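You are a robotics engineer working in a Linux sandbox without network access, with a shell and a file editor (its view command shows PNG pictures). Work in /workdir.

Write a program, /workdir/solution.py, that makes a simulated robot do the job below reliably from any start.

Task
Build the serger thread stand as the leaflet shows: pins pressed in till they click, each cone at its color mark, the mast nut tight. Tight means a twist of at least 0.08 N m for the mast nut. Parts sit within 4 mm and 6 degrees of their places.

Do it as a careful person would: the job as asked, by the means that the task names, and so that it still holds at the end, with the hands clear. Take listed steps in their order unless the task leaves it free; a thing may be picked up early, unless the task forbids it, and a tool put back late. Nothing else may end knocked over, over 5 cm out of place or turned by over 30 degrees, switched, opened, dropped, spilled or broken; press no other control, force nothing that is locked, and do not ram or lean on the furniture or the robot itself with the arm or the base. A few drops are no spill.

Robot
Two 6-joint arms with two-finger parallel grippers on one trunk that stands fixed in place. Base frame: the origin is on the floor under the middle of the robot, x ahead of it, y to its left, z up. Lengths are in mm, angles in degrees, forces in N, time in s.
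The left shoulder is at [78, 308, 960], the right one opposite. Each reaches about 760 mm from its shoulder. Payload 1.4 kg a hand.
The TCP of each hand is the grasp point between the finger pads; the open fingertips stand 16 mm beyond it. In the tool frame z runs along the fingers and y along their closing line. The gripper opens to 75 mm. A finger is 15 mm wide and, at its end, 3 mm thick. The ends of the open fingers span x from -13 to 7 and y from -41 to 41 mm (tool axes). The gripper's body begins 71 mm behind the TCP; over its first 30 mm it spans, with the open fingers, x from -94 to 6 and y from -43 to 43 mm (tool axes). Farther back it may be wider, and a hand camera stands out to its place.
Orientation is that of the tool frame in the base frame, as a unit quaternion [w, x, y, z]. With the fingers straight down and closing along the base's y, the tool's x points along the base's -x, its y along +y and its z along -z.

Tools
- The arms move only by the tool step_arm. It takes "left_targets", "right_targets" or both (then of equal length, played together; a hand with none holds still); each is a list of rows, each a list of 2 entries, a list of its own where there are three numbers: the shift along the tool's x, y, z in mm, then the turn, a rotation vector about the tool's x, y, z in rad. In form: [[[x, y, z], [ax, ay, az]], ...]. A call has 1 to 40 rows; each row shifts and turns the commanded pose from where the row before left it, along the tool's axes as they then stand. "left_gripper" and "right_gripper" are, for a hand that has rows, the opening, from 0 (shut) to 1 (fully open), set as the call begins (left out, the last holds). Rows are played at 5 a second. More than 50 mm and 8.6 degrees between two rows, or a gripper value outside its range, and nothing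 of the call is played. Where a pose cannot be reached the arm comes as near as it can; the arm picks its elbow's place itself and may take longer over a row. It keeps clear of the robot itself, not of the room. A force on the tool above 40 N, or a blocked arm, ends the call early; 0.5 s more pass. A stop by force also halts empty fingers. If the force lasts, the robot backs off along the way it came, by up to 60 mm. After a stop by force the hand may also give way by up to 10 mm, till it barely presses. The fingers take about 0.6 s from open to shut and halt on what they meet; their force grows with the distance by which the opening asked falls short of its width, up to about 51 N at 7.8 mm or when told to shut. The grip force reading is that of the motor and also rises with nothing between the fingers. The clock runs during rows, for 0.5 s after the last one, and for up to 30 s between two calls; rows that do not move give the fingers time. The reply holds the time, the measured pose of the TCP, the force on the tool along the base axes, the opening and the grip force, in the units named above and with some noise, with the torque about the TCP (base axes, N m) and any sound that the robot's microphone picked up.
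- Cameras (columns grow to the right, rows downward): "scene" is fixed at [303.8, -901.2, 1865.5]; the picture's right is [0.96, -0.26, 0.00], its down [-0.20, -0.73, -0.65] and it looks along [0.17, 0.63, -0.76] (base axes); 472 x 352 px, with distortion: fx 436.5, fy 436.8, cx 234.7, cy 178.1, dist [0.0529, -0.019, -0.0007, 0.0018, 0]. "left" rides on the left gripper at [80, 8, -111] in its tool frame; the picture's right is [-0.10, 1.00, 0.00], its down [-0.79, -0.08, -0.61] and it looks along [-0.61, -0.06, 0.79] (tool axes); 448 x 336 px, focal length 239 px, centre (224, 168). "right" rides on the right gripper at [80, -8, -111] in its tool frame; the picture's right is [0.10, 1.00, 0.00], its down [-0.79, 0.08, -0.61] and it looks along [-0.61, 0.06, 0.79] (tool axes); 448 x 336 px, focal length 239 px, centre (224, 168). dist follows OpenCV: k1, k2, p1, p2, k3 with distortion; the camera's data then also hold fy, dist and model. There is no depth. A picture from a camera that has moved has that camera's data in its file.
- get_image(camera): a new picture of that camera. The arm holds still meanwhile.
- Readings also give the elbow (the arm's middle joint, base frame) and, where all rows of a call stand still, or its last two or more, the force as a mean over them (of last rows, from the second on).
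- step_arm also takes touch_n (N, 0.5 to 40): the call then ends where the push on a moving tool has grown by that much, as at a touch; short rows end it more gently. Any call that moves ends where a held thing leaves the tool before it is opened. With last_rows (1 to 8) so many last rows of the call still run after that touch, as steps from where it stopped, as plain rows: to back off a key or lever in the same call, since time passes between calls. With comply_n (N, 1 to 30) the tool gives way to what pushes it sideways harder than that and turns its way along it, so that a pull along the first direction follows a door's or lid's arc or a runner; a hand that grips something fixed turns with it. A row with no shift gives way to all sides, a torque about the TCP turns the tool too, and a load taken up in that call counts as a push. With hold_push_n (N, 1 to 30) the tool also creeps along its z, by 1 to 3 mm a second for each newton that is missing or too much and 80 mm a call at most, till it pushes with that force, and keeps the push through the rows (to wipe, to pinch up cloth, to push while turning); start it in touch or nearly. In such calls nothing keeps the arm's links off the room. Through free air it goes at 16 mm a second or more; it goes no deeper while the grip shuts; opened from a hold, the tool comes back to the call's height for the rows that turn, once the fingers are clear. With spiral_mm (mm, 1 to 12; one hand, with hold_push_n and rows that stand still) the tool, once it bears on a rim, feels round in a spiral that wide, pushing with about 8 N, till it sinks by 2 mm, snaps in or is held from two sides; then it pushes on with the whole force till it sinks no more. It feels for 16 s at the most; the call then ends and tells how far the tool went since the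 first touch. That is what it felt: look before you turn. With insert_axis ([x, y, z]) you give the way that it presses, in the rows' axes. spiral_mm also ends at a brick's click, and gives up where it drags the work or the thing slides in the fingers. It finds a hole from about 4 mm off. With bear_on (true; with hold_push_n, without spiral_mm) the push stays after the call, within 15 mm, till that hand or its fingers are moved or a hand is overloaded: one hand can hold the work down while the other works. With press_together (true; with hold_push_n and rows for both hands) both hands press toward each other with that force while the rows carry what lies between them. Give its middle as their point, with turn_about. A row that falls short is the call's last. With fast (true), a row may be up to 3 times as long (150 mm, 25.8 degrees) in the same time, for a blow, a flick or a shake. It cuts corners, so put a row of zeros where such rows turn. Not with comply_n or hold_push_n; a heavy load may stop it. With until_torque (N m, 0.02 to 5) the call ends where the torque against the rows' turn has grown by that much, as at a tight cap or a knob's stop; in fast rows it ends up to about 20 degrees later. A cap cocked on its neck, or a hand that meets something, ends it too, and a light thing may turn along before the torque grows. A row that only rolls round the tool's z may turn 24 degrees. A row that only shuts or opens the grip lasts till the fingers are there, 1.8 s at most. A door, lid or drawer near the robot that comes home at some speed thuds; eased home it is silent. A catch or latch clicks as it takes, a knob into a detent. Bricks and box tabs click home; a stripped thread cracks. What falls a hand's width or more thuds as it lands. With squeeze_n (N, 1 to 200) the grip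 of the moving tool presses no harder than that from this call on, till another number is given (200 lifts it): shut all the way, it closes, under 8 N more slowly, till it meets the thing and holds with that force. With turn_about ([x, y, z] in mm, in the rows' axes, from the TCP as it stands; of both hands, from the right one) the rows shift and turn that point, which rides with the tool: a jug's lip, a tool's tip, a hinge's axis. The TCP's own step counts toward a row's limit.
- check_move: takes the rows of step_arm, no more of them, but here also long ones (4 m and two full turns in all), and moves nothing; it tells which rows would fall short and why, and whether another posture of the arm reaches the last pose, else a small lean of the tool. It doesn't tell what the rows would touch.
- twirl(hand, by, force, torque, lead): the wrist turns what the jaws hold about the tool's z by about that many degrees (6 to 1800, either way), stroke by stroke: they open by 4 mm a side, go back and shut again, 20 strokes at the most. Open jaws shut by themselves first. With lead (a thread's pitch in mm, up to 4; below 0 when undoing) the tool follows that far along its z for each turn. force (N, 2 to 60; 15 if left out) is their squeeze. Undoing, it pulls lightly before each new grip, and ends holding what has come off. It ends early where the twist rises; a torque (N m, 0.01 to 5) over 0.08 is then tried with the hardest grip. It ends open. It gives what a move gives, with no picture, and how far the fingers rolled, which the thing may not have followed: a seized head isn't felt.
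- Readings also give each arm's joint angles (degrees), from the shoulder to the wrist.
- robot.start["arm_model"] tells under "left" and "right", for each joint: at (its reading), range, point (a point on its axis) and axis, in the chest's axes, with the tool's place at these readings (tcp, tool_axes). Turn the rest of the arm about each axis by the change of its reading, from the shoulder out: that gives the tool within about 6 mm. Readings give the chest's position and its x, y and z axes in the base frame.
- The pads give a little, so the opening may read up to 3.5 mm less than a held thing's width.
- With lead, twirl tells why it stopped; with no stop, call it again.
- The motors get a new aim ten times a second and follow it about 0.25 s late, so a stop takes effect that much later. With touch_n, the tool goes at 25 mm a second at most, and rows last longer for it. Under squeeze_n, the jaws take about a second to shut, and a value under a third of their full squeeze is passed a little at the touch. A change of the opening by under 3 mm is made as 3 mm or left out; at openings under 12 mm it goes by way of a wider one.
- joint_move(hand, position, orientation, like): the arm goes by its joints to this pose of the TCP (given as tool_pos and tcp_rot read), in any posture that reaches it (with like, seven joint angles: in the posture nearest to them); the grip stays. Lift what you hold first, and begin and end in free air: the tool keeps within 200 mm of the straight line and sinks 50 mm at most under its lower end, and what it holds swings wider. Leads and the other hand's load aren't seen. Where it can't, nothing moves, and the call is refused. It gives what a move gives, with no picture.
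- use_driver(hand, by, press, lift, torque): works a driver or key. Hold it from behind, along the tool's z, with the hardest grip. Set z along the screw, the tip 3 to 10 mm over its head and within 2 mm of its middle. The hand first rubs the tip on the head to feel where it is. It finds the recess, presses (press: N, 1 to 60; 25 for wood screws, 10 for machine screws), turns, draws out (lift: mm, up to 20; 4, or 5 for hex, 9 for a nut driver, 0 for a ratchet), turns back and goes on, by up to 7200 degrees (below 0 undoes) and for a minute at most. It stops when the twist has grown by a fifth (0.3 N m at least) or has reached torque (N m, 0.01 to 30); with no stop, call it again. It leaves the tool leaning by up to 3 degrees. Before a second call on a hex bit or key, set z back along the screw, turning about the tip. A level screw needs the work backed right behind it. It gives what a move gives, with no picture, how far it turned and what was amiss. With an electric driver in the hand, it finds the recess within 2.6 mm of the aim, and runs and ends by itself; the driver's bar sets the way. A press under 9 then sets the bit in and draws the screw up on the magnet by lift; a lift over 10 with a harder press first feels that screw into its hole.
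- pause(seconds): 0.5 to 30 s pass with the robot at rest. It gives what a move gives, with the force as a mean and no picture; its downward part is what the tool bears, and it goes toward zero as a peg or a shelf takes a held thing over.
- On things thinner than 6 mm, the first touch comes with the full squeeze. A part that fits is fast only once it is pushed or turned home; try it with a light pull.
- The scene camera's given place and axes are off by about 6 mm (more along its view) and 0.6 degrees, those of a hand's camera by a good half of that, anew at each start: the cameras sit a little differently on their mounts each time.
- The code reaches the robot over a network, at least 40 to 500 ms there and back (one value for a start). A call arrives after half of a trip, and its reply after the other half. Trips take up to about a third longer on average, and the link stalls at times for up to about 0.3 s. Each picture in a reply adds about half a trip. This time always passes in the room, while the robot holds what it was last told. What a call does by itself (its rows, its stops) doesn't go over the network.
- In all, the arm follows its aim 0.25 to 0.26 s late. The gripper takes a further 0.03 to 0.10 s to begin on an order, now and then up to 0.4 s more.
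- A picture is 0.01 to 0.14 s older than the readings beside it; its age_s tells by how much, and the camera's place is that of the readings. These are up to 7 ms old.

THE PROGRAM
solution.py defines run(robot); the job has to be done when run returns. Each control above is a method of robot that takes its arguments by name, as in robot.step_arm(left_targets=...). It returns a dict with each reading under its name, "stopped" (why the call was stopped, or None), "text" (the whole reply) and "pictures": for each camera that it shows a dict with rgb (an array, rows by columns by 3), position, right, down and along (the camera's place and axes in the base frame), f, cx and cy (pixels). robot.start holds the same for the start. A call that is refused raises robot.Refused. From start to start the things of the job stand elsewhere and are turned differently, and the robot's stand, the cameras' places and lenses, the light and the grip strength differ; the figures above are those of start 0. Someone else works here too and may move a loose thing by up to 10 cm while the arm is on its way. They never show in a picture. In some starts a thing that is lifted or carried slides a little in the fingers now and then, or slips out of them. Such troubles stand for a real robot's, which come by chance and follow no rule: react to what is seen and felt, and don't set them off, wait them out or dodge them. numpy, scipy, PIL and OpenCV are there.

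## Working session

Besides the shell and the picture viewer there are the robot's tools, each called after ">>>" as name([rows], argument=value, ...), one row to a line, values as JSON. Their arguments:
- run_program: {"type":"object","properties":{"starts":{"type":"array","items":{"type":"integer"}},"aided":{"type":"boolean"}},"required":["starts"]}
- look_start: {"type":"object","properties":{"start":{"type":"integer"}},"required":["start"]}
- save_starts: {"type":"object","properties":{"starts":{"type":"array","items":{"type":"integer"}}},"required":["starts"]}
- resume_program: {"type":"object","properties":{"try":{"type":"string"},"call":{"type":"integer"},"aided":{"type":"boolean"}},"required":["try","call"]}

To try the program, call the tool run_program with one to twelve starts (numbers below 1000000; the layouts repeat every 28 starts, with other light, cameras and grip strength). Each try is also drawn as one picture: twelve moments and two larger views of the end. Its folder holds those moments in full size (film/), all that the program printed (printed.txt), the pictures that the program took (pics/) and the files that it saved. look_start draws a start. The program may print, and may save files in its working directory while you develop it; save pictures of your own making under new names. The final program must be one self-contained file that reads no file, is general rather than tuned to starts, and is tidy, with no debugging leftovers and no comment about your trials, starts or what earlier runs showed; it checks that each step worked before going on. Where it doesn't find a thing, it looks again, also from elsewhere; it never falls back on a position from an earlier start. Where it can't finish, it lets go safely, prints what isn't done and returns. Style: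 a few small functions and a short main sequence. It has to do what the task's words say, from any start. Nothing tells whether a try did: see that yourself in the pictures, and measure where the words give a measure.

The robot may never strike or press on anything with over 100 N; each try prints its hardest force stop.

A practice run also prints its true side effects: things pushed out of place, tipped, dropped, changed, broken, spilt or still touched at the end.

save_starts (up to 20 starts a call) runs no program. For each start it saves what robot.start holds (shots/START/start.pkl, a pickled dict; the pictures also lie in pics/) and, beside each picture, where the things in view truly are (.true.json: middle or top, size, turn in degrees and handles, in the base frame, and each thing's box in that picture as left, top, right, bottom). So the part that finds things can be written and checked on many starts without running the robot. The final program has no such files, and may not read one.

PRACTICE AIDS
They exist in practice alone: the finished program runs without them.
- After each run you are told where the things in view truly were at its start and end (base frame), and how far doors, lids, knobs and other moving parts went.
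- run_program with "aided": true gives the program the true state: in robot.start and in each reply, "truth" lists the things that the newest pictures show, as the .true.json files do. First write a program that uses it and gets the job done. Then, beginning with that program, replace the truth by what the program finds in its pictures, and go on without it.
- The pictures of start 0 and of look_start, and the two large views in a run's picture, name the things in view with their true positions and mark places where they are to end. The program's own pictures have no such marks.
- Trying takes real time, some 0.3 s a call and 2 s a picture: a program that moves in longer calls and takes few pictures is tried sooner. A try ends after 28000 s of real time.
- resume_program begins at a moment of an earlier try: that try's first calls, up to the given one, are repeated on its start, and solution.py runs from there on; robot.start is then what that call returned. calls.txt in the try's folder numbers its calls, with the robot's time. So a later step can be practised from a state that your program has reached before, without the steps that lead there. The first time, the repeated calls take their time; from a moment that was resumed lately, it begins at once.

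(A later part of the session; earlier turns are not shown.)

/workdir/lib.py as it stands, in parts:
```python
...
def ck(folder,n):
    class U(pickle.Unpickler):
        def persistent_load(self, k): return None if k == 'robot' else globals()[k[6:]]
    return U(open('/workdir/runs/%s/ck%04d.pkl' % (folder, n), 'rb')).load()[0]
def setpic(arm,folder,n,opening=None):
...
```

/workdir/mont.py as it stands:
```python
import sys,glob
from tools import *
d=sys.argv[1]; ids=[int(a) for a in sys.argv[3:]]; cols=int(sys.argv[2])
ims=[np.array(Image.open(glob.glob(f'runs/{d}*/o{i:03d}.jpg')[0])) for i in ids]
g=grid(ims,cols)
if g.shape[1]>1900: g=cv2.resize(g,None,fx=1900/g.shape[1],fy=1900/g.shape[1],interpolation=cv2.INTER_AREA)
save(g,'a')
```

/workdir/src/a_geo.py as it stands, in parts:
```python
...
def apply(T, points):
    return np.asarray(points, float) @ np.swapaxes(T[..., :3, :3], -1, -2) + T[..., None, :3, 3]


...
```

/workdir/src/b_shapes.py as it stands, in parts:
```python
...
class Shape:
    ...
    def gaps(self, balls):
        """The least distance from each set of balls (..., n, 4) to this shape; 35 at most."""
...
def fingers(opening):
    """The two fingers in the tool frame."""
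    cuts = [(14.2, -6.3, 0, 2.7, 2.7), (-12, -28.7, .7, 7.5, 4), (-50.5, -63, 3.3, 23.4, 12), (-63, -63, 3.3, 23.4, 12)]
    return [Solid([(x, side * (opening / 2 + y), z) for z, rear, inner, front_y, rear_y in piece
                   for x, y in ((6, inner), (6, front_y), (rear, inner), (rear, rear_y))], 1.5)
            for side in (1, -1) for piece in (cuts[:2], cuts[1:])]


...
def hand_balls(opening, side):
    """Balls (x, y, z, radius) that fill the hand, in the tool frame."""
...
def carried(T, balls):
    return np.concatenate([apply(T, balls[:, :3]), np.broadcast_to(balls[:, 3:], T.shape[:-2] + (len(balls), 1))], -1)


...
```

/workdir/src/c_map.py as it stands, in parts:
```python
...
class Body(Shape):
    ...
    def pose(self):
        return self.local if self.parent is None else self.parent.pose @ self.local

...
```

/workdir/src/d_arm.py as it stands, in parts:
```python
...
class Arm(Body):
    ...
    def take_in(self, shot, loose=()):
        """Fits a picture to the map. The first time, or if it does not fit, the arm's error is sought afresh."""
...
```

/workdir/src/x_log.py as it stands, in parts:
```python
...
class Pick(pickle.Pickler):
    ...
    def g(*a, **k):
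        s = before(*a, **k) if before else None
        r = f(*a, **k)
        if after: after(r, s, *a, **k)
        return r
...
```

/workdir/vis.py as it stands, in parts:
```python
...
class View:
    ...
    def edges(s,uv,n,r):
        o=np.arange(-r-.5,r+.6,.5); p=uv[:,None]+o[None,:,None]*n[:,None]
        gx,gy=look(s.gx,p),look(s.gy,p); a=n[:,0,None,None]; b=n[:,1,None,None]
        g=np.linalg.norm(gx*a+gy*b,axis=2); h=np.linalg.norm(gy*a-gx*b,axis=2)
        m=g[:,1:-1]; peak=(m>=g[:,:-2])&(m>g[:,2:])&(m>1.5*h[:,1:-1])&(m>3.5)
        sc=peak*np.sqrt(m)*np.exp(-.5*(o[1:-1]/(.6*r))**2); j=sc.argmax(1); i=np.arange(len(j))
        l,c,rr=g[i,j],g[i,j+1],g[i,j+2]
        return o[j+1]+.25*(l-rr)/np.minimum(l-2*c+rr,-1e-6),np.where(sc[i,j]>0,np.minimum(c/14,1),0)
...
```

```bash
cd /workdir && sed -n 395,560p runs/029_start92/printed.txt | cut -c1-260; python mont.py 029_start92 3 171 179 180 183 187 188
```

```text
    push #804 to 20.0 with 0: [ 1.39  0.35 23.52 -0.15 -0.73  0.19] F [ 3.2 -1.7  1.5] open 19.2
    push #805 to 11.0 with 2: [ 0.01 -5.05 22.42 -2.01 -0.92 -0.34] F [-0.5 -0.4  0.7] open 19.2
    hover [0.63 2.48] [ 0.5   2.1  27.53 -0.16 -0.31 -0.27] calls 1 trim [-0.09  0.07 -0.86  0.29 -0.55 -0.33]
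  look 162 #807 left tool [ 0.09 -0.27  0.04  0.06  0.05 -0.03] mat 0.93 racks 0.63 base 0.84 | extension m0.00 s0 e4.0 [-0.   -0.01  0.    0.   -0.   -0.  ] | bar m0.74 s143 e0.2 [ 0.06 -0.02  0.02 -0.04  0.01  0.04]
  look 163 #810 right tool [ 0.03  0.45  0.06 -0.1   0.02 -0.06] mat 0.94 racks 0.77 base 0.91 | bar m0.84 s317 e1.2 [-0.01  0.    0.33 -0.15 -0.29 -0.02] | low mast* m0.34 s48 e1.1
    hover [0.63 2.48] [ 1.48  3.33 25.45 -0.1   0.22  0.38] calls 3 trim [-0.13  0.07 -0.9   0.2  -0.48 -0.25]
    push #816 to 20.0 with 0: [ 2.73  3.11 24.37 -0.28 -0.93 -0.01] F [-0.6 -0.2  1.2] open 19.2
    push #817 to 11.0 with 2: [ 2.01 -2.87 23.64 -2.1  -0.87 -0.01] F [ 6.1 -1.7  2.7] open 19.2
    hover [-1.32  1.57] [ 0.51  2.92 26.3   0.15 -0.25  0.28] calls 3 trim [-0.14  0.27 -1.01  0.22 -0.64 -0.18]
    push #821 to 20.0 with 0: [ 2.12  0.9  24.1  -0.44 -0.89  0.15] F [ 4.2 -0.9  1.8] open 19.2
    push #822 to 11.0 with 2: [ 0.22 -4.17 23.51 -2.51 -1.02 -0.25] F [ 2.4 -0.6  1.5] open 19.2
    hover [-1.89  0.71] [-1.51  1.34 27.15 -0.29  0.03 -0.15] calls 1 trim [-0.17  0.18 -0.82  0.06 -0.44 -0.37]
    push #824 to 20.0 with 0: [ 1.13  1.42 24.14 -0.46 -1.07  0.12] F [-0.5  0.7  1.4] open 19.2
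    push #825 to 11.0 with 2: [ 0.01 -5.29 23.54 -2.43 -1.1  -0.19] F [ 8.3 -2.3  4.5] open 19.2
    hover [0.78 0.85] [ 1.25  1.2  25.85  0.07  0.18  0.26] calls 3 trim [-0.14  0.33 -1.15  0.39 -0.61 -0.2 ]
  look 164 #829 left tool [-0.34 -0.35  0.11  0.05  0.03  0.07] mat 0.97 racks 0.62 base 0.88 | extension m0.00 s0 e3.4 [-0.01 -0.01  0.    0.   -0.    0.  ] | bar m0.86 s142 e0.6 [ 0.26  0.03 -0.39  0.18  0.03  0.14]
    hover [0.78 0.85] [ 1.24  1.4  26.67 -0.07 -0.01  0.04] calls 1 trim [-0.19  0.31 -1.06  0.32 -0.57 -0.23]
    push #831 to 20.0 with 0: [ 2.94  0.54 23.85 -0.43 -0.72 -0.02] F [ 3.4 -1.3  2.5] open 19.2
    push #832 to 11.0 with 2: [ 2.63 -5.44 23.05 -2.24 -1.11 -0.27] F [ 4.  -0.9  1.8] open 19.2
    hover [-0.85  0.4 ] [-0.92 -0.   25.22 -0.1   0.02 -0.17] calls 1 trim [-0.11  0.25 -1.09  0.37 -0.49 -0.33]
    push #834 to 20.0 with 0: [ 1.77  0.28 23.45 -0.28 -0.82 -0.23] F [ 5.6 -1.5  3.1] open 19.2
    push #835 to 11.0 with 2: [ 1.72 -4.66 22.64 -2.06 -1.24 -0.13] F [ 2.3 -1.   1.9] open 19.2
    hover [-0.5   0.01] [ 0.22  1.48 25.75  0.07  0.14  0.11] calls 3 trim [-0.21  0.1  -0.8   0.08 -0.52 -0.41]
    push #839 to 20.0 with 0: [ 0.86  0.49 20.51 -0.1  -0.04  0.13] F [ 9.4 -2.9  1.8] open 19.2
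    push #840 to 11.0 with 2: [ 0.34 -0.86 12.99 -0.35 -0.19 -0.01] F [ 0.2 -0.3 -0.7] open 19.2
    push #841 to 0.0 with 2: [ 1.73 -5.59 12.82 -2.13 -1.36 -0.21] F [ 3.3 -0.2  1.9] open 19.2
    push #842 to 15.8 with 0: [-0.01 -1.57 15.63 -0.25  0.11  0.14] F [-2.4  0.  -2.3] open 19.2
    push #843 to 11.6 with 0: [ 0.65 -2.35 12.88 -0.35  0.01  0.09] F [ 0.8 -0.2 -0.1] open 19.2
    push #844 to 0.0 with 2: [ 0.99 -7.88 12.83 -2.21 -1.19 -0.44] F [ 3.  -0.4  2.7] open 19.2
    push #845 to 15.8 with 0: [-0.23 -3.57 15.68 -0.76  0.22 -0.13] F [-2.5  1.4 -1.9] open 19.2
    push #846 to 11.7 with 0: [ 1.12 -2.96 15.01 -0.79 -0.11 -0.18] F [2.3 0.  1.4] open 19.2
    push #847 to 0.0 with 2: [ 3.07 -7.01 12.64 -2.14 -1.   -0.28] F [-1.2  1.   1. ] open 19.2
    push #848 to 0.0 with 2: [ 2.62 -7.9  12.66 -2.23 -1.31 -0.35] F [ 2.3 -0.3  2.7] open 19.2
    push #849 to 15.7 with 0: [-1.61 -1.14 20.81 -0.95 -0.11 -0.19] F [-2.9  0.  -2.6] open 19.2
    push #850 to 16.8 with 0: [ 0.01 -0.32 18.81 -0.54 -0.36 -0.2 ] F [-9.5  2.6 -4.6] open 19.2
    push #851 to 0.8 with 2: [ 1.57 -4.64 12.43 -1.99 -1.05 -0.46] F [-0.3  1.   1.1] open 19.2
    push #852 to 0.0 with 2: [ 1.55 -5.94 12.32 -2.24 -1.15 -0.46] F [ 2.  -0.2  2.5] open 19.2
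    push #853 to 15.3 with 0: [-1.27 -3.41 14.85 -0.61  0.47 -0.31] F [-4.   0.1 -2.5] open 19.2
  look 165 #854 left tool [ 0.74  0.48 -0.34 -0.09  0.13 -0.03] mat 0.95 racks 0.68 base 0.82 | extension m0.00 s0 e3.4 [-0.01 -0.    0.    0.   -0.   -0.  ] | bar m0.74 s143 e0.7 [ 0.02 -0.05  0.49 -0.26  0.02  0.01] | low holder* m0.15 s12 e0.8
  look 166 #857 right tool [ 0.15  0.17 -0.25 -0.05  0.03 -0.02] mat 0.93 racks 0.98 base 0.90 | bar m0.90 s308 e0.2 [ 0.1   0.12  0.19 -0.22 -0.12  0.04] | low mast* m0.32 s42 e1.1
    push #860 to 11.0 with 0: [ 2.03 -5.09 13.32 -0.52 -0.65 -0.27] F [ 1.6 -0.5  1.4] open 19.2
    push #861 to 0.0 with 2: [-0.06 -8.56 13.32 -2.1  -1.04 -0.56] F [ 7.6 -1.3  2.9] open 19.2
    push #862 to 16.3 with 0: [-1.47 -3.05 16.37 -0.59  0.13 -0.23] F [-2.9 -0.4 -1.7] open 19.2
    push #863 to 12.4 with 0: [-0.79 -2.17 13.54 -0.75  0.14 -0.23] F [ 0.4 -0.6  1.6] open 19.2
    push #864 to 0.0 with 2: [ 0.7  -1.86  1.91 -0.59 -0.48  0.02] F [-0.4 -1.   0.1] open 19.2
    push #865 to 0.0 with 8: [ 0.09 -0.27 -2.53 -0.06 -0.19 -0.19] F [ 5.8 -1.6  1.7] open 19.2
  look 167 #868 left tool [-0.04  0.28 -0.04 -0.05 -0.01 -0.04] mat 0.95 racks 0.51 base 0.89 | mast m1.00 s26 e1.1 [ 0.    0.07 -0.02  0.37  0.01 -0.33] | extension m0.63 s17 e2.9 [-0.    0.34  0.14 -0.31 -0.05  0.45] | bar m0.78 s225 e1.7 [-1.17 -0.48  1.65 
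CHECKPOINT 868 step 16 t 1500.3
  look 168 #873 right tool [ 0.08  0.12 -0.03 -0.01  0.02  0.03] mat 0.48 racks 1.00
  look 169 #876 right tool [-1.21 -0.04 -0.44 -0.02 -0.32  0.03] mat 0.93 racks 0.73
  look 170 #879 right tool [-0.06 -0.13  0.01  0.01 -0.02  0.11] mat 0.92 racks 0.75 base 0.69
  look 171 #882 right tool [-0.77 -0.45 -0.1   0.08 -0.13 -0.11] mat 0.59 racks 0.72 base 0.57 socket 0.44 | low holder* m0.07 s13 e0.7 | low holder* m0.35 s15 e0.6
 locate nut dark True [0.81 0.  ] [ -58. -429.    2.] axis [-0.29  0.25  0.92] e1.9
   afresh False
   afresh False
  look 172 #885 right tool [ 0. -0.  0. -0.  0.  0.] mat 0.59 racks 0.72 base 0.57 socket 0.44 | low holder* m0.07 s13 e0.7 | low holder* m0.35 s15 e0.6 | low nut m0.24 s20 e1.9
  NO FIT
  look 173 #888 right tool [-0.33  0.4  -0.14 -0.05 -0.06 -0.03] mat 0.88 racks 0.66 | low nut m0.31 s88 e1.5
  look 174 #891 right tool [ 0.58 -0.68  0.05  0.11  0.09  0.02] mat 0.84 racks 0.87 | low nut m0.30 s97 e1.3
  look 175 #894 right tool [ 0.79  0.37  0.15 -0.05  0.12  0.06] mat 0.57 racks 0.67 base 0.59 socket 0.73 | low holder* m0.29 s21 e0.4 | low holder* m0.04 s15 e0.7 | low holder* m0.39 s19 e0.6 | low nut m0.42 s83 e0.9
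 locate nut dark True [0.77 0.77 0.74] [ -59. -429.    3.] axis [-0.48  0.3   0.82] e1.0
    bore 0.16
    bore 0.11
    bore 0.08
 fetch nut [ -55. -431.   -4.] score 0.61 right at [ 7. -4. 17.] dir [-0.64  0.37 -0.67] w 27 ->  
  look 176 #898 right tool [-0.45 -0.01 -0.25 -0.03 -0.12  0.03] mat 0.99 racks 0.26 base 0.03 | nut m0.51 s71 e2.4 [-0.87  0.64  0.6  -1.57 -0.61 -0.08]
  look 177 #901 right tool [-0.06 -0.05  0.01  0.02 -0.01 -0.02] mat 0.63 | nut m0.52 s89 e2.7 [-0.22  0.22  0.08  0.55 -0.97 -0.28]
  look 178 #906 right tool [ 0.61  0.49  0.26 -0.04  0.11 -0.04] mat 0.27 racks 0.43 | nut m0.36 s93 e2.5 [ 0.23 -0.29  0.27  0.02  0.05 -0.15]
  look 179 #909 right tool [ 0.69 -0.14  0.4   0.04  0.14  0.02] mat 0.20 racks 0.40 | nut m0.38 s94 e3.0 [-0.16  0.24  0.44  0.12 -0.03 -0.08]
   seized nut width 25.8 of 27 miss [-0.27  0.3  -0.19  0.11  0.22  0.05]
  look 180 #912 right tool [-0.66  0.29 -0.25  0.01 -0.17 -0.21] mat 1.00 racks 0.26 | nut m0.53 s63 e4.7 [ 0.96 -0.23  3.56  4.29  7.29 -0.11]
  look 181 #916 right tool [ 0.04  0.49  0.81 -0.17 -0.1  -0.09] mat 1.00 racks 0.64 base 0.93 socket 0.50 | extension m0.00 s0 e2.8 [-0.03  0.05  0.05 -0.04 -0.03  0.  ] | nut m0.56 s62 e4.3 [-0.14  0.05  0.46  0.03  0.22 -0.09] | low holder* m0.29 s22 e0.4
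    hover [-0. -0.] [-2.88  0.57 15.66 -0.02  1.68 -0.32] calls 3 trim [ 0.07  1.29 -0.63  1.61  2.3  -0.01]
  look 182 #921 right tool [ 1.47  0.77  0.29 -0.18  0.25 -0.08] mat 1.00 racks 0.63 base 0.90 socket 0.51 | extension m0.00 s0 e2.9 [-0. -0.  0. -0.  0. -0.] | nut m0.47 s65 e3.8 [ 0.17  0.2   0.21 -0.11  0.02 -0.06] | low bar* m0.14 s227 e5.9 | low holder* m
    hover [-0. -0.] [-1.23 -0.66 15.24 -0.09  1.39 -0.11] calls 3 trim [-0.02  2.04 -0.16  1.94  4.2   0.03]
    push #925 to 2.0 with 0: [-3.47 -0.71 14.96 -0.18  2.29 -0.16] F [0.2 2.1 9.9] open 25.8
    push #926 to -2.0 with 2: [-5.99  1.59 14.9   0.83  3.37 -0.08] F [1.1 1.9 8.3] open 25.8
    hover [0.23 0.5 ] [-1.03 -0.92 14.68 -0.45  1.12  0.25] calls 3 trim [-0.05  2.7   0.42  2.26  5.53  0.02]
    push #930 to 2.0 with 0: [-3.63  0.36 14.26  0.2   2.36  0.02] F [ 1.4  0.  10.5] open 25.8
    push #931 to -2.0 with 2: [-5.21  3.36 14.    1.4   3.35 -0.21] F [-1.3 -2.3  9.4] open 25.8
    hover [0.56 0.23] [-1.4  -0.32 13.93  0.25  1.45  0.05] calls 3 trim [0.02 3.06 0.96 2.39 7.31 0.17]
    push #935 to 2.0 with 0: [-2.65  0.35 13.68 -0.17  2.52 -0.19] F [ 1.9  0.6 13.4] open 25.8
    push #936 to -2.0 with 2: [-3.55  1.97 13.26  0.83  2.99 -0.26] F [-1.7 -5.1  9.9] open 25.8
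    hover [ 0.06 -1.11] [-1.22 -1.68 13.57  0.05  0.75  0.09] calls 3 trim [-0.02  3.63  1.26  2.7   8.69 -0.  ]
  look 183 #940 right tool [ 4.18  0.91  0.3  -0.15  0.62  0.22] mat 0.90 racks 0.66 base 0.90 socket 0.79 | extension m0.00 s0 e2.3 [-0.01 -0.01 -0.   -0.    0.   -0.  ] | nut m0.50 s63 e4.0 [-0.11 -0.26  0.58 -0.07  0.36 -0.08] | low bar* m0.14 s175 e5.0 | l
    hover [ 0.06 -1.11] [-0.27 -2.52 14.25 -0.61  1.11  0.04] calls 3 trim [-0.03  4.49  1.6   3.13 10.49 -0.09]
    push #944 to 2.0 with 0: [-2.83 -1.23 13.61  0.09  2.23 -0.11] F [-0.4 -2.  14.8] open 25.8
    push #945 to -2.0 with 2: [-5.15  2.15 13.12  1.7   3.14 -0.36] F [-1.3 -1.7 14.9] open 25.8
    hover [-0.33 -1.52] [-1.45 -2.93 13.08  0.01  1.07  0.02] calls 3 trim [-0.05  4.83  2.21  3.21 11.82 -0.25]
    push #949 to 2.0 with 0: [-2.98 -2.75 12.37 -0.28  2.2   0.09] F [ 0.5  1.2 17.9] open 25.8
    push #950 to -2.0 with 2: [-3.85 -0.15  7.71  1.06  1.82  0.03] F [-0.8 -2.5 14.8] open 25.8
    hover [-0.11 -1.2 ] [ 1.24 -1.12  4.16  0.18 -0.81  0.33] calls 3 trim [ 0.27  4.81  1.49  3.03 10.82  0.05]
    push #954 to 2.0 with 0: [ 0.53 -0.87  4.25  0.4   0.35 -0.2 ] F [ 2.   0.4 15.9] open 25.8
    push #955 to -2.0 with 2: [-1.97  0.97  3.63  1.34  1.43 -0.1 ] F [ 0.8  1.1 14.6] open 25.8
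    hover [-2.44  1.39] [-1.61  1.15  4.18  0.37 -0.57  0.02] calls 3 trim [ 0.49  3.89  1.76  2.34 10.65 -0.1 ]
  look 184 #959 right tool [ 4.78  1.77  1.17 -0.29  0.49  0.42] mat 0.80 racks 0.71 base 0.93 | extension m0.00 s0 e7.3 [-0.01  0.    0.01 -0.   -0.    0.  ] | nut m0.49 s65 e5.2 [ 0.12 -0.49  1.51 -0.27 -0.32  0.06] | low cone* m0.39 s58 e0.5 | low bar* m0.0
    hover [-2.44  1.39] [-3.07  1.88  7.58  0.17 -0.08 -0.06] calls 1 trim [ 0.61  3.8   1.89  2.24 10.75 -0.07]
    push #961 to 2.0 with 0: [-2.28  0.93  6.49  0.11  0.7   0.07] F [ 1.6 -0.5 14.3] open 25.8
    push #962 to -2.0 with 2: [-4.07  2.05  6.31  0.98  1.67  0.06] F [ 1.1  0.5 14.3] open 25.8
    hover [-0.44  0.01] [ 1.44 -1.83  6.85 -0.4  -0.69  0.27] calls 3 trim [ 0.57  4.08  1.35  2.56 10.16 -0.01]
    push #966 to 2.0 with 0: [-0.85 -1.45  6.35 -0.35  0.57  0.16] F [ 1.   1.9 14.7] open 25.8
    push #967 to -2.0 with 2: [-2.62  0.59  5.75  1.16  1.42  0.15] F [ 0.3 -0.3 12.4] open 25.8
    hover [ 1.02 -1.72] [ 0.91 -1.31  6.53  0.04 -0.19  0.03] calls 2 trim [ 0.7   3.95  1.3   2.41  9.97 -0.  ]
    push #970 to 2.0 with 0: [ 0.65 -2.4   6.66  0.04  0.72 -0.01] F [ 1.4  0.  13.8] open 25.8
    push #971 to -2.0 with 2: [-0.34 -2.2   6.22  1.18  1.54  0.41] F [ 0.1 -1.5 13.3] open 25.8
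    hover [0.92 2.19] [ 2.42 -0.76  6.91 -0.63 -0.    0.31] calls 3 trim [0.45 3.6  1.49 2.92 9.78 0.18]
  look 185 #975 right tool [ 4.    1.12  0.68 -0.19  0.5   0.25] mat 0.88 racks 0.68 base 0.94 socket 0.18 | extension m0.00 s0 e9.1 [-0. -0.  0. -0. -0. -0.] | nut m0.53 s66 e6.4 [-0.1   0.1   0.16 -0.07  0.18 -0.12] | low cone* m0.01 s23 e0.4 | low cone* m0.
    hover [0.92 2.19] [ 2.07  0.82  7.97 -0.08 -0.01  0.23] calls 3 trim [0.62 3.81 1.51 2.96 9.67 0.26]
    push #979 to 2.0 with 0: [ 1.16  0.35  7.26 -0.36  0.67  0.07] F [ 1.6 -1.2 14.5] open 25.8
    push #980 to -2.0 with 2: [-0.57  2.42  6.98  0.95  1.62  0.25] F [ 2.   1.2 13.7] open 25.8
    hover [-1.01  1.96] [ 0.2   0.64  6.84 -0.18 -0.29  0.18] calls 3 trim [0.64 3.74 1.56 2.4  9.35 0.24]
    push #984 to 2.0 with 0: [-1.52  0.04  6.58  0.16  0.9   0.09] F [ 1.9  1.1 15.1] open 25.8
    push #985 to -2.0 with 2: [-2.15  4.41  6.22  1.73  1.58  0.12] F [ 0.5 -0.2 11. ] open 25.8
    hover [-2.67 -2.21] [-2.02 -2.67  7.17  0.23  0.08  0.24] calls 2 trim [0.64 3.71 1.27 2.06 9.62 0.14]
    push #988 to 2.0 with 0: [-2.81 -2.7   6.68  0.19  0.46  0.19] F [ 0.4 -2.2 13.3] open 25.8
    push #989 to -2.0 with 2: [-4.47 -1.42  6.57  1.16  1.48  0.27] F [-2.1 -4.2 10.8] open 25.8
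    hover [-0.9  -1.48] [-0.61 -2.9   7.44 -0.45 -0.11  0.21] calls 3 trim [0.64 3.55 1.52 2.29 9.13 0.29]
  look 186 #993 right tool [ 2.65  1.11  0.63 -0.2   0.3   0.22] mat 0.85 racks 0.59 base 0.93 | extension m0.00 s0 e9.9 [-0. -0.  0.  0. -0. -0.] | nut m0.48 s66 e4.9 [-0.11 -0.11  0.12 -0.02  0.25 -0.05] | low cone* m0.41 s30 e0.4 | low cone* m0.36 s61 e0.5 
    hover [-0.9  -1.48] [-0.91 -1.81  8.03 -0.04  0.14  0.11] calls 1 trim [0.63 3.63 1.37 2.47 9.2  0.34]
    push #995 to 2.0 with 0: [-2.21 -3.32  7.97 -0.34  0.89  0.28] F [ 4.3  2.7 14.8] open 25.8
    push #996 to -2.0 with 2: [-1.87 -2.35  7.68  0.84  1.53  0.34] F [ 4.6  4.6 14. ] open 25.8
    hover [0.51 0.7 ] [ 2.22 -1.5   7.74 -0.64 -0.24 -0.  ] calls 3 trim [0.49 3.48 1.49 2.77 9.31 0.31]
    push #1000 to 2.0 with 0: [ 0.29 -1.47  7.03 -0.41  0.82  0.16] F [ 2.6  3.3 13.6] open 25.8
    push #1001 to -2.0 with 2: [-1.    2.15  7.02  0.99  1.32  0.21] F [ 3.8  4.3 14. ] open 25.8
    hover [-0.65 -1.38] [-0.54 -1.64  7.43 -0.06 -0.2   0.08] calls 3 trim [0.78 3.75 1.14 2.39 8.74 0.46]
    push #1005 to 2.0 with 0: [-1.18 -2.67  7.38  0.03  0.91  0.15] F [ 2.3  0.  13.8] open 25.8
    push #1006 to -2.0 with 2: [-2.76 -2.09  6.97  1.42  1.7   0.21] F [-0.9 -3.6 11.8] open 25.8
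    hover [-0.54  0.76] [ 0.53 -0.67  7.24 -0.15 -0.07  0.25] calls 3 trim [0.62 3.36 1.31 2.56 9.19 0.41]
  look 187 #1010 right tool [ 3.37  1.18  0.77 -0.18  0.35  0.35] mat 0.81 racks 0.72 base 0.85 | extension m0.00 s0 e10.1 [-0. -0.  0.  0. -0.  0.] | nut m0.53 s67 e6.3 [ 0.05 -0.14  0.27 -0.08 -0.   -0.12] | low cone* m0.41 s27 e0.4 | low cone* m0.37 s59 e0.
    hover [-0.54  0.76] [-0.58  0.92  9.   -0.09 -0.03  0.07] calls 1 trim [0.71 3.44 1.31 2.55 9.16 0.48]
    push #1012 to 2.0 with 0: [-1.2  -0.73  8.25 -0.16  0.98  0.19] F [ 2.2  0.6 12.8] open 25.8
    push #1013 to -2.0 with 2: [-2.46  0.49  7.51  1.03  1.61  0.25] F [ 0.3  0.1 12.1] open 25.8
    hover [-0.1  -1.33] [ 0.   -3.22  7.81 -0.    0.19  0.27] calls 3 trim [0.65 3.36 1.5  2.57 9.15 0.53]
    push #1017 to 2.0 with 0: [-0.99 -3.01  7.52 -0.36  1.04  0.03] F [ 2.2  1.4 12.9] open 25.8
    push #1018 to -2.0 with 2: [-1.41 -0.86  6.01  0.7   1.38 -0.07] F [-0.2 -3.1 10.6] open 25.8
    hover [ 1.   -2.04] [ 1.86 -1.76 -1.87  0.24 -1.29  0.12] calls 3 trim [1.2  2.23 0.99 4.71 7.27 0.92]
    push #1022 to 2.0 with 0: [ 0.97 -1.24 -2.13  0.37 -0.46  0.16] F [ 5.9 -0.9  7.5] open 25.8
    push #1023 to -2.0 with 2: [ 0.43  1.49 -2.92  1.82 -0.22  0.15] F [6.8 0.8 6.5] open 25.8
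    push #1024 to 0.0 with 3: [ 1.43  2.23 -2.62  0.9  -0.44  1.07] F [6.4 0.6 6.4] open 25.8
      #1025 step_arm: None | heard: thud
  look 188 #1027 right tool [-1.83 -0.14  0.53 -0.04 -0.35 -0.09] mat 0.99 racks 0.69 base 0.90 socket 0.48 | mast m0.69 s40 e1.3 [-0.01 -0.13  0.02 -0.51 -0.53  0.11] | extension m0.00 s3 e3.4 [-0.01  0.    0.01 -0.   -0.01  0.  ] | bar m0.80 s330 e1.1 [-0.95
Trouble: the nut has moved
  look 189 #1035 right tool [ 0.88  0.41  0.15 -0.04  0.14 -0.11] mat 0.93
  look 190 #1038 right tool [-0.18  0.28  0.05 -0.04 -0.03 -0.12] mat 0.90 racks 0.84 base 0.72
  look 191 #1041 right tool [ 0.16 -0.42  0.12  0.07  0.04 -0.08] mat 0.98 racks 0.75 base 0.67 | low holder* m0.40 s35 e0.8
  look 192 #1044 right tool [-0.   -0.07 -0.26  0.08  0.02 -0.01] mat 0.88 racks 0.91 base 0.59 | low holder* m0.20 s14 e0.8
 locate nut dark False [0.46 0.4 ] [ 46.  -7. 208.] axis [0.39 0.33 0.86] e211.0
  look 193 #1049 left tool [-0.07  0.11 -0.09 -0.01 -0.03 -0.02] mat 0.85 racks 0.80 base 0.41 socket 0.51 | low holder* m0.38 s12 e1.6 | low holder* m0.25 s38 e1.5
  look 194 #1052 left tool [-0.46  0.46 -0.14 -0.12 -0.1  -0.06] mat 0.68 racks 0.96 base 0.76 | low holder* m0.19 s59 e0.8
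  look 195 #1055 left tool [-1.09 -0.84 -0.17  0.12 -0.19  0.19] mat 0.92 racks 0.81 base 0.30 socket 0.27 | low mast* m0.30 s26 e1.3 | low cone* m0.41 s63 e0.8 | low holder* m0.11 s15 e0.9 | low holder* m0.24 s42 e0.8 | low holder* m0.33 s21 e1.6 | low holder
  look 196 #1058 left tool [-0.47  0.1  -0.25 -0.02 -0.1  -0.  ] mat 0.98 base 0.91
  look 197 #1061 left tool [ 0.18  0.82  0.15 -0.14  0.09 -0.06] mat 1.00 racks 0.41 base 0.94 | low cone* m0.41 s35 e0.8
  look 198 #1066 right tool [ 0.03  0.    0.06 -0.04 -0.02  0.17] mat 0.87 racks 0.77 base 0.65 socket 0.51 | low holder* m0.13 s21 e0.9 | low holder* m0.17 s17 e1.5
  look 199 #1069 right tool [-0.41  0.02  0.1   0.01 -0.06 -0.03] mat 0.96 racks 0.77 base 0.63 socket 0.65 | low holder* m0.27 s30 e0.9 | low holder* m0.42 s18 e0.8 | low holder* m0.36 s30 e1.6
  look 200 #1072 right tool [-0.25 -0.47  0.09  0.07 -0.02  0.02] mat 1.00
  look 201 #1075 right tool [ 0.39 -0.34  0.22  0.08  0.09 -0.03] mat 0.73 base 0.77
  look 202 #1078 right tool [ 0.45  0.05  0.09  0.    0.09 -0.07] mat 0.78 racks 0.55 base 0.19
  look 203 #1081 right tool [-0.23  0.1   0.08 -0.01 -0.04 -0.06] mat 0.79 racks 0.74 base 0.66 | low holder* m0.10 s36 e0.9
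  look 204 #1086 left tool [-1.16 -0.5  -0.38  0.03 -0.16  0.02] mat 1.00
  look 205 #1089 left tool [-0.  0. -0. -0.  0. -0.] 
  look 206 #1092 left tool [ 0.  0.  0.  0. -0. -0.] 
  look 207 #1095 left tool [-0.  0.  0.  0.  0. -0.] 
 locate nut dark False [0.55 0.48 0.47] [346. 476.   2.] axis [ 0.07 -1.    0.01] e539.9
  look 208 #1100 right tool [ 0.85  0.21  0.03 -0.03  0.17 -0.06] mat 0.96 base 0.90
  look 209 #1103 right tool [ 0.16  0.25  0.05 -0.03  0.04 -0.13] mat 0.98 racks 0.75 base 0.72 socket 0.47 | low holder* m0.37 s42 e0.8
  look 210 #1106 right tool [ 0.21  0.14  0.21 -0.01  0.06 -0.11] mat 0.99 racks 0.72 base 0.64 | low holder* m0.45 s33 e0.8 | low holder* m0.36 s12 e1.5
```

View /workdir/v/a.png

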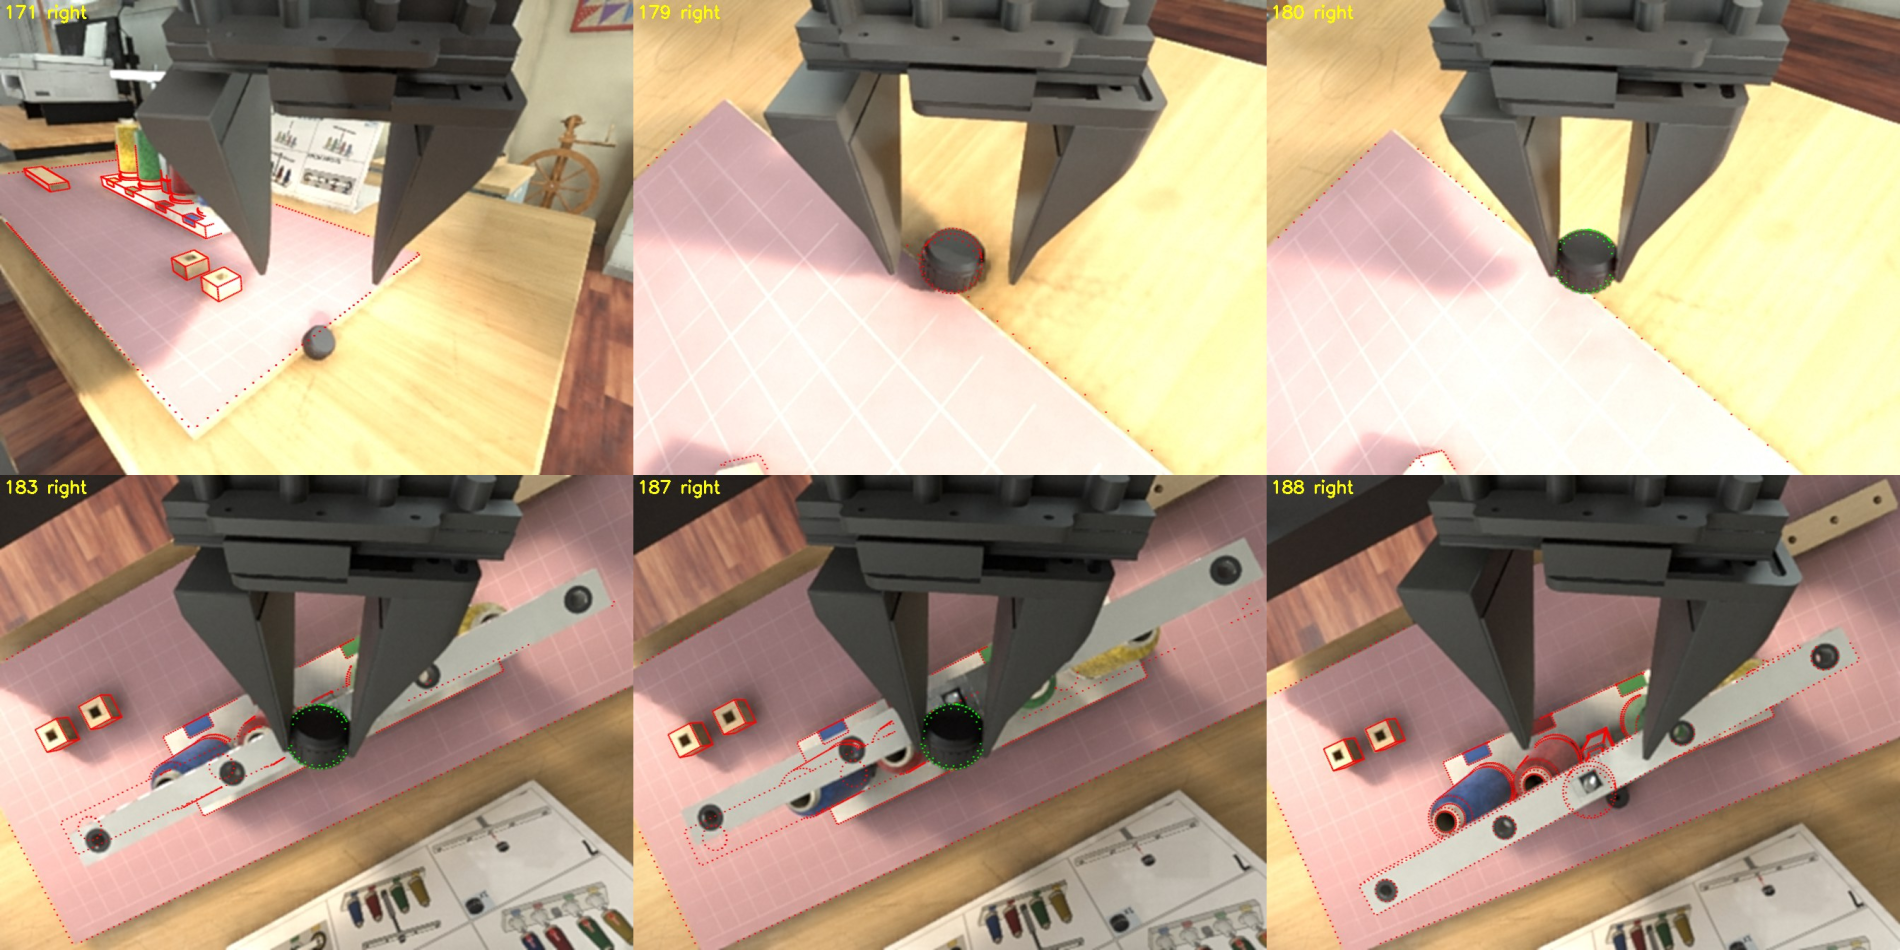

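```bash
cd /workdir && python mont.py 029_start92 2 178 181 182 184; ls runs/029_start92/film; grep -n "#88[2-5]\|^88[2-5]\|^91[0-9]" runs/029_start92/calls.txt | cut -c1-200 | head -30
```

```text
00_0s.png
01_105s.png
02_214s.png
03_421s.png
04_812s.png
05_1115s.png
06_1529s.png
07_2088s.png
08_2860s.png
09_3347s.png
10_3909s.png
11_4514s.png
882:882 1527.7 s get_image
883:883 1529.3 s check_move
884:884 1537.5 s step_arm
885:885 1537.7 s get_image
910:910 1572.2 s step_arm
911:911 1574.1 s step_arm
912:912 1574.2 s get_image
913:913 1575.2 s check_move
914:914 1583.9 s step_arm
915:915 1588.8 s step_arm
916:916 1589.0 s get_image
917:917 1590.7 s step_arm
918:918 1592.4 s step_arm
919:919 1594.1 s step_arm
```

View /workdir/v/a.png

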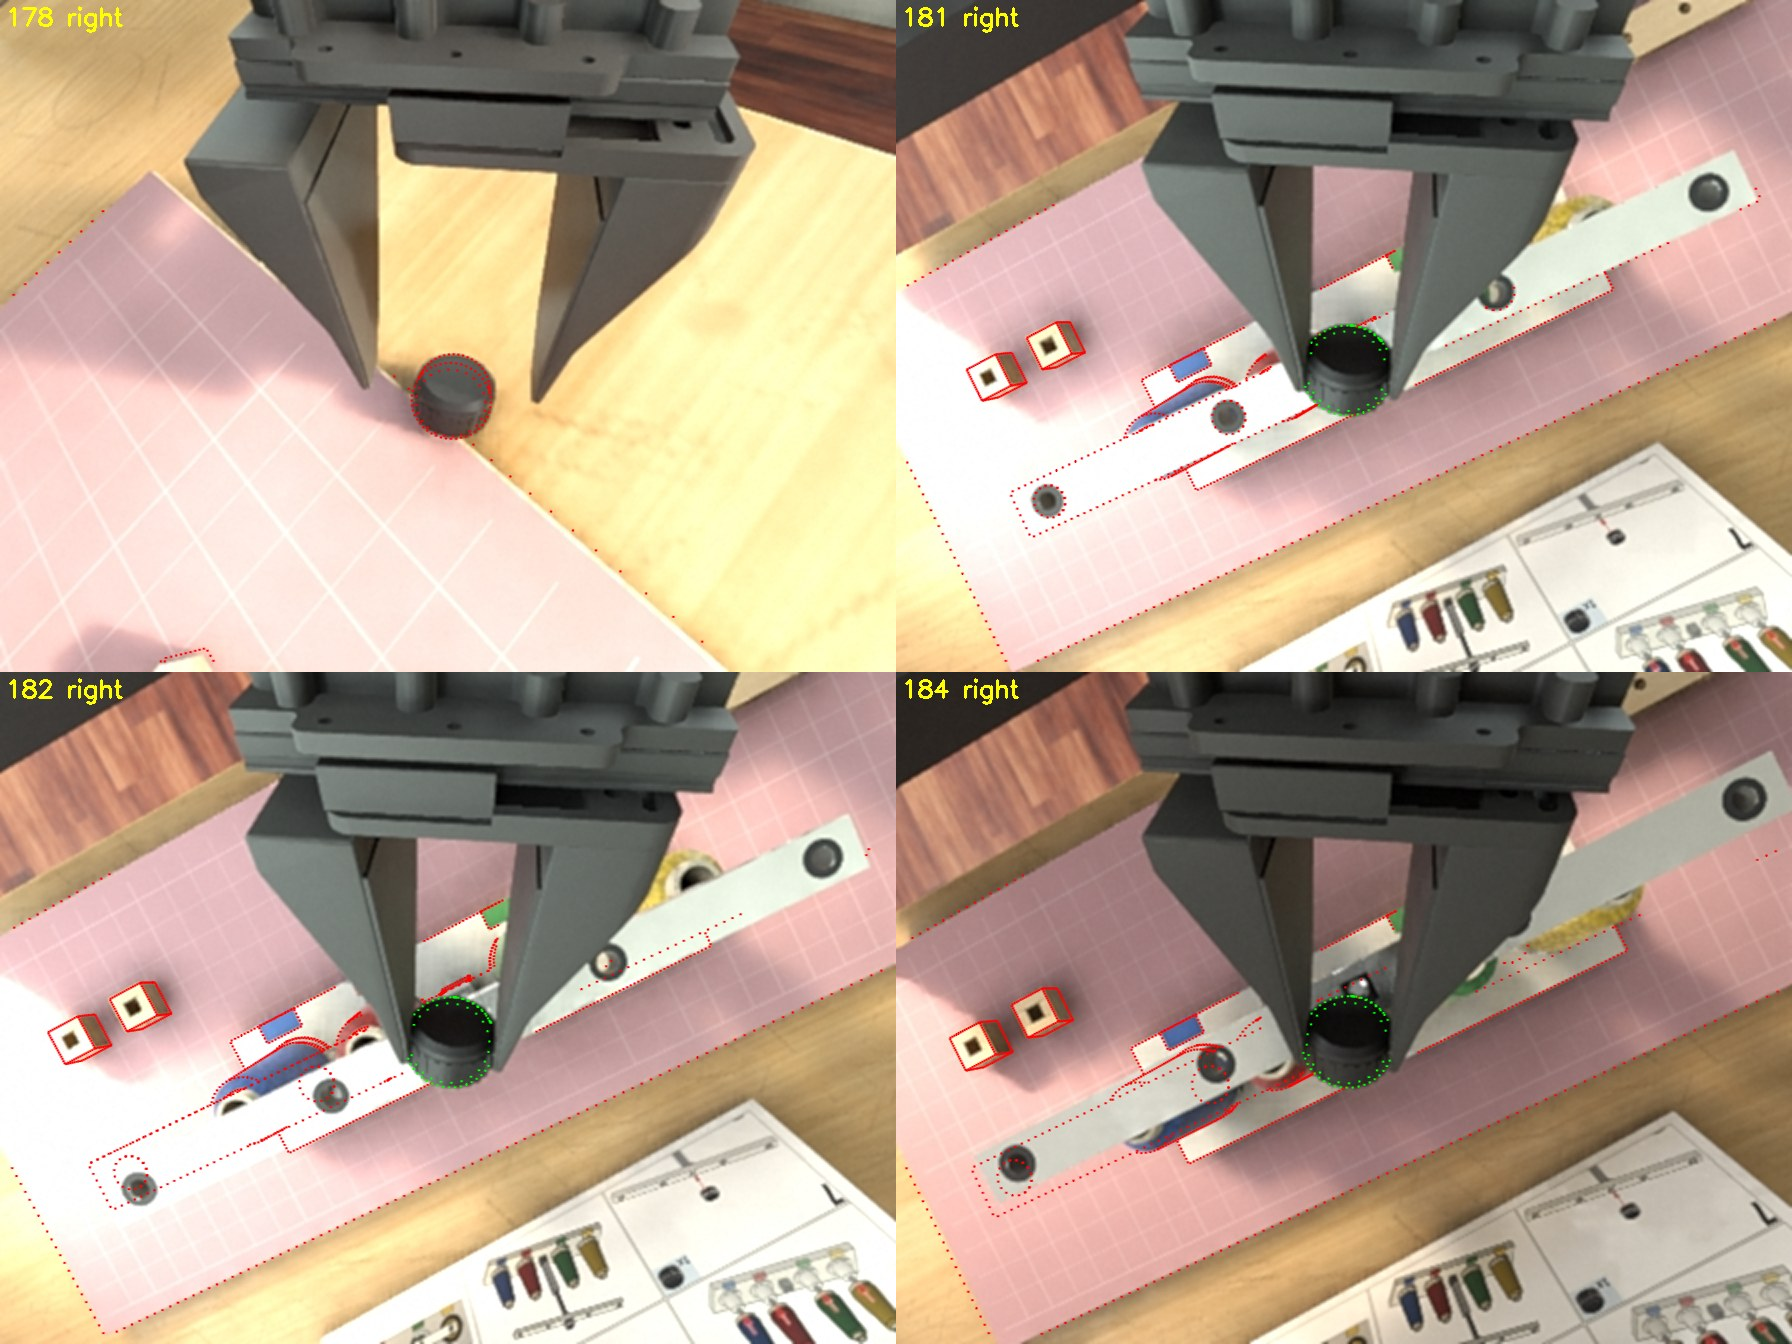

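```bash
cd /workdir && export OMP_NUM_THREADS=1 OPENBLAS_NUM_THREADS=1 && cat > t28.py <<'E'
from lib import *
w=ck('029_start92',868); arm=w.arms[1]
bar=[p for p in w.parts if p.kind=='bar'][0]
fs=sorted([f for f in glob.glob('/workdir/runs/029_start92/pics/*.json') if '/000_' not in f and 'true' not in f],key=lambda f:int(f.split('/')[-1].split('_')[0]))
print(len(fs))
for n in (181,182,184):
    shot=setpic(arm,'029_start92',n,25.8)
    arm.take_in(shot)
    T=arm.pose
    print(n,T[:3,3],'dir',T[:3,2],'y',T[:3,1],'bar',bar.pose[:3,3])
    for o in (25.8,47.8):
        b=carried(T,hand_balls(o,arm.side)); g=np.array([bar.gaps(x[None,None])[0] for x in b]); print(o,g.min(),hand_balls(o,arm.side)[g.argmin()])
    pts=np.vstack([s.edges[:,:3] for s in fingers(25.8)]); P=apply(T,pts); g=bar.gaps(np.c_[P,0*P[:,0]][:,None]); print('exact',g.min(),pts[g.argmin()])
E
python t28.py
python - <<'E'
import re,glob,numpy as np
np.set_printoptions(precision=1,suppress=True,linewidth=200)
rim={'pin':12,'holder':80,'cone':76,'mast':22,'extension':20,'bar':22,'nut':4}
H={};Tr={}
for f in glob.glob('/workdir/runs/02[5-9]*/printed.txt'):
    if '92' in f: continue
    kind=None
    for l in open(f):
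        if l.startswith(' fetch'): kind=l.split()[1]
        m=re.match(r'    hover \[.*?\] \[(.*?)\] calls \d+ trim \[(.*?)\]',l)
        if m and kind:
            H.setdefault(kind,[]).append(float(m[1].split()[2])-rim[kind]-4); Tr.setdefault(kind,[]).append(np.abs(np.array(m[2].split(),float)))
for k in H: print(k,len(H[k]),np.percentile(H[k],[0,5,50,95,99,100]),'trim99',np.percentile(Tr[k],99,axis=0),'max',np.max(Tr[k],0))
E
```

```text
650
181 [ 41.2    1.85 257.96] dir [ 0.54 -0.33 -0.77] y [-0.51 -0.86  0.01] bar [ 45.94   0.72 201.66]
25.8 28.27029577371737 [ -5.9  -14.38  13.     1.98]
47.8 28.141104255106757 [ -5.9  -25.38  13.     1.98]
exact 29.068158622649484 [ -6.3  -14.93  14.2 ]
182 [ 44.7    3.44 250.21] dir [ 0.57 -0.33 -0.75] y [-0.52 -0.86 -0.02] bar [ 45.92   0.71 201.66]
25.8 20.67565738201019 [-5.9  14.38 13.    1.98]
47.8 20.56406341235466 [-5.9  25.38 13.    1.98]
exact 21.49067259471095 [-6.3  14.93 14.2 ]
184 [ 46.63   0.66 239.06] dir [ 0.54 -0.34 -0.77] y [-0.52 -0.86  0.01] bar [ 45.89   0.68 201.68]
25.8 9.259865234074073 [ -5.9  -14.38  13.     1.98]
47.8 9.15101743804075 [ -5.9  -25.38  13.     1.98]
exact 10.054916716576793 [ -6.3  -14.93  14.2 ]
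pin 202 [-3.4 -2.2 -0.1  2.4  3.2  5.7] trim99 [0.2 0.7 1.6 0.9 0.3 0.3] max [0.3 0.8 1.7 1.  0.4 0.5]
holder 140 [-3.9 -1.6 -0.1  1.7  4.   5. ] trim99 [0.3 0.6 1.2 0.7 0.5 0.4] max [0.3 0.7 1.3 0.8 0.6 0.4]
cone 136 [-4.3 -3.  -0.7  1.5  2.3  3.1] trim99 [0.4 1.1 1.6 1.5 0.7 0.6] max [0.5 1.3 2.  1.7 0.9 0.6]
mast 41 [-5.5 -3.9 -0.5  2.5  3.   3.2] trim99 [0.3 1.6 2.5 1.7 0.5 0.6] max [0.3 1.7 2.7 1.8 0.5 0.6]
extension 60 [-3.1 -2.5 -0.1  1.6  3.   4.3] trim99 [0.3 1.9 3.3 2.3 0.6 0.5] max [0.4 2.1 3.5 2.5 0.7 0.6]
bar 187 [-9.9 -2.6 -0.2  1.9  2.8  2.9] trim99 [1.5 1.4 2.2 1.6 1.5 1. ] max [1.6 1.6 2.3 1.6 1.6 1.1]
nut 340 [-2.8 -1.9 -0.1  1.5  2.1  2.6] trim99 [0.8 1.8 1.3 1.6 1.6 1.1] max [0.9 1.9 1.6 1.8 1.7 1.2]
```

```bash
cd /workdir && export OMP_NUM_THREADS=1 OPENBLAS_NUM_THREADS=1 && cat t27.py; grep -n "locate" runs/029_start99/printed.txt | cut -c1-200; ls runs/029_start99/ck*; tail -25 runs/029_start99/printed.txt | cut -c1-200; python mont.py 029_start99 2 3 4
```

```text
from dry import *
HB=lib.hand_balls
for s in (2,3,4,5,6,7,8,10,11,15,22,27):
    w=mk(s); p=max([q for q in w.parts if q.kind=='cone'],key=lambda q:q.pose[0,3]); k=0
    for q in w.parts:
        if q is not p and q.kind=='cone': q.known=False
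    out='%d base x %.0f cone %s axis %s'%(s,tl.origin(s)[0],apply(p.pose,[p.middle])[0].round(),p.pose[:3,2])
    for r in (22,24,26,28,31):
        def hb(o,side):
            b=HB(o,side); b[-4,3]=r; return b
        lib.hand_balls=hb
        h=ratings(p,p.pose,30)[0]; i,j=np.unravel_index(h.argmax(),h.shape); T=p.pose@grasps('cone')[0][i,j]
        out+=' | %.2f'%h.max()
        if r==24: best=T; tool=grasps('cone')[0][i,j]
    print(out,'dir',best[:3,2],'x',best[:3,0],'at',tool[:3,3].round(),'room %.0f'%w.arms[0].rough(best)[1])
14: locate cone red True [0.92 0.89 0.48] [100. 254.  52.] axis [-0.  0.  1.] e1.0
15: locate cone green True [0.89 0.88 0.86] [-14. 347.  52.] axis [-0.   -0.02  1.  ] e0.9
16: locate cone blue True [0.96 0.95 0.41] [ 10. 252.  53.] axis [-0.01  0.02  1.  ] e0.8
17: locate cone yellow True [0.85 0.82 0.39] [273. 334.  12.] axis [ 1.    0.06 -0.08] e1.7
18: locate bar white True [1.08 1.02 0.91] [-101.   46.    7.] axis [-0.05 -0.03  1.  ] e1.1
19: locate holder white True [1.09 1.09 1.08] [   8. -378.   17.] axis [ 0.   -0.01  1.  ] e0.7
20: locate holder white True [1.1  1.07 1.06] [ 166. -342.   18.] axis [ 0. -0.  1.] e1.2
21: locate holder white True [1.08 1.07 0.61] [  15. -254.   17.] axis [0.01 0.   1.  ] e0.7
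22: locate holder white True [1.07 0.66 0.6 ] [  89. -245.   17.] axis [0. 0. 1.] e0.8
23: locate nut dark True [1.14 1.02 0.9 ] [-129. -388.    8.] axis [0.01 0.01 1.  ] e0.3
runs/029_start99/ck0039.pkl
runs/029_start99/ck0071.pkl
runs/029_start99/ck0116.pkl
runs/029_start99/ck0152.pkl
runs/029_start99/ck0187.pkl
runs/029_start99/ck0229.pkl
runs/029_start99/ck0264.pkl
runs/029_start99/ck0302.pkl
runs/029_start99/ck0373.pkl
runs/029_start99/ck0414.pkl
runs/029_start99/ck0453.pkl
runs/029_start99/ck0492.pkl
  look 101 #468 left tool [-0.46 -0.19 -0.16  0.02 -0.05  0.01] mat 0.56 base 0.87 | cone m0.70 s163 e0.4 [ 0.18 -0.09 -0.03 -0.03 -0.27  0.25]
   seized cone width 45.4 of 46 miss [ 1.28  0.41  1.19 -0.19  0.19  0.12]
  look 102 #472 left tool [ 0.23  0.12  0.02 -0.01  0.04 -0.02] mat 0.94 base 0.98 | cone m0.67 s144 e0.8 [ 0.2   0.2  -0.21  0.03  0.16  0.25]
  look 103 #475 left tool [ 0.02 -0.16 -0.1   0.04  0.01  0.05] mat 1.00 | pin m1.00 s9 e0.4 [ 0.07 -0.05 -0.05  0.17  0.18  0.  ] | cone m0.68 s144 e1.2 [-0.11 -0.04  0.07 -0.06  0.01  0.11]
    hover [-0. -0.] [-0.26  0.17 79.38 -0.13  0.27  0.08] calls 3 trim [ 0.11 -0.96  0.72 -0.95  0.01  0.19]
  look 104 #480 left tool [ 0.44 -1.76 -0.25  0.19  0.01  0.09] mat 0.95 | pin m0.00 s4 e0.4 [-0.02  0.   -0.   -0.   -0.04  0.  ] | cone m0.70 s143 e0.8 [ 0.09 -0.03 -0.02 -0.04 -0.1   0.13]
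    hover [-0. -0.] [-0.71  1.61 78.56  0.05  0.2   0.07] calls 3 trim [ 0.05 -1.01  0.4  -0.82  0.05  0.16]
    push #484 to 74.0 with 0: [ 0.3   1.73 73.89  0.08  0.09  0.12] F [-9.3  6.9 -3.3] open 45.4
    push #485 to 64.0 with 2: [-1.73  2.42 63.92  0.43  0.14  0.06] F [ 9.  -6.2 -0.8] open 45.4
    push #486 to 45.9 with 2: [-1.33  1.97 43.82  0.31  0.33 -0.01] F [ 7.4 -8.4 -0.2] open 45.4
    push #487 to 25.8 with 2: [ 1.09 -0.56 26.55  0.03  0.04 -0.12] F [ 3.2 -2.9  0.6] open 45.4
    push #488 to 8.5 with 2: [-1.36  1.15  6.44  0.21  0.32 -0.04] F [ 1.7 -0.8 -1.1] open 45.4
    push #489 to 2.4 with 5: [-0.46  0.78  1.66  0.02  0.19  0.11] F [ 0.8 -1.9 -0.8] open 45.4
  look 105 #492 left tool [-0.07  0.55  0.19 -0.07 -0.    0.  ] mat 0.92 base 0.86 | cone m0.46 s192 e0.4 [-0.2   0.2  -0.28 -0.03 -0.19  0.1 ] | low cone* m0.36 s164 e0.6
CHECKPOINT 492 step 12 t 763.6
Trouble: cannot reach the cone
Trouble: cannot reach the cone
Trouble: cannot reach the cone
Trouble: cannot reach the cone
Trouble: cannot reach the cone
Trouble: cannot reach the cone
Trouble: cannot reach the cone
Trouble: cannot reach the cone
Gave up: too many tries at one step. Not in place or not tight: mast, extension, cone, bar, nut.
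                                                                                                                                                                                                        
```

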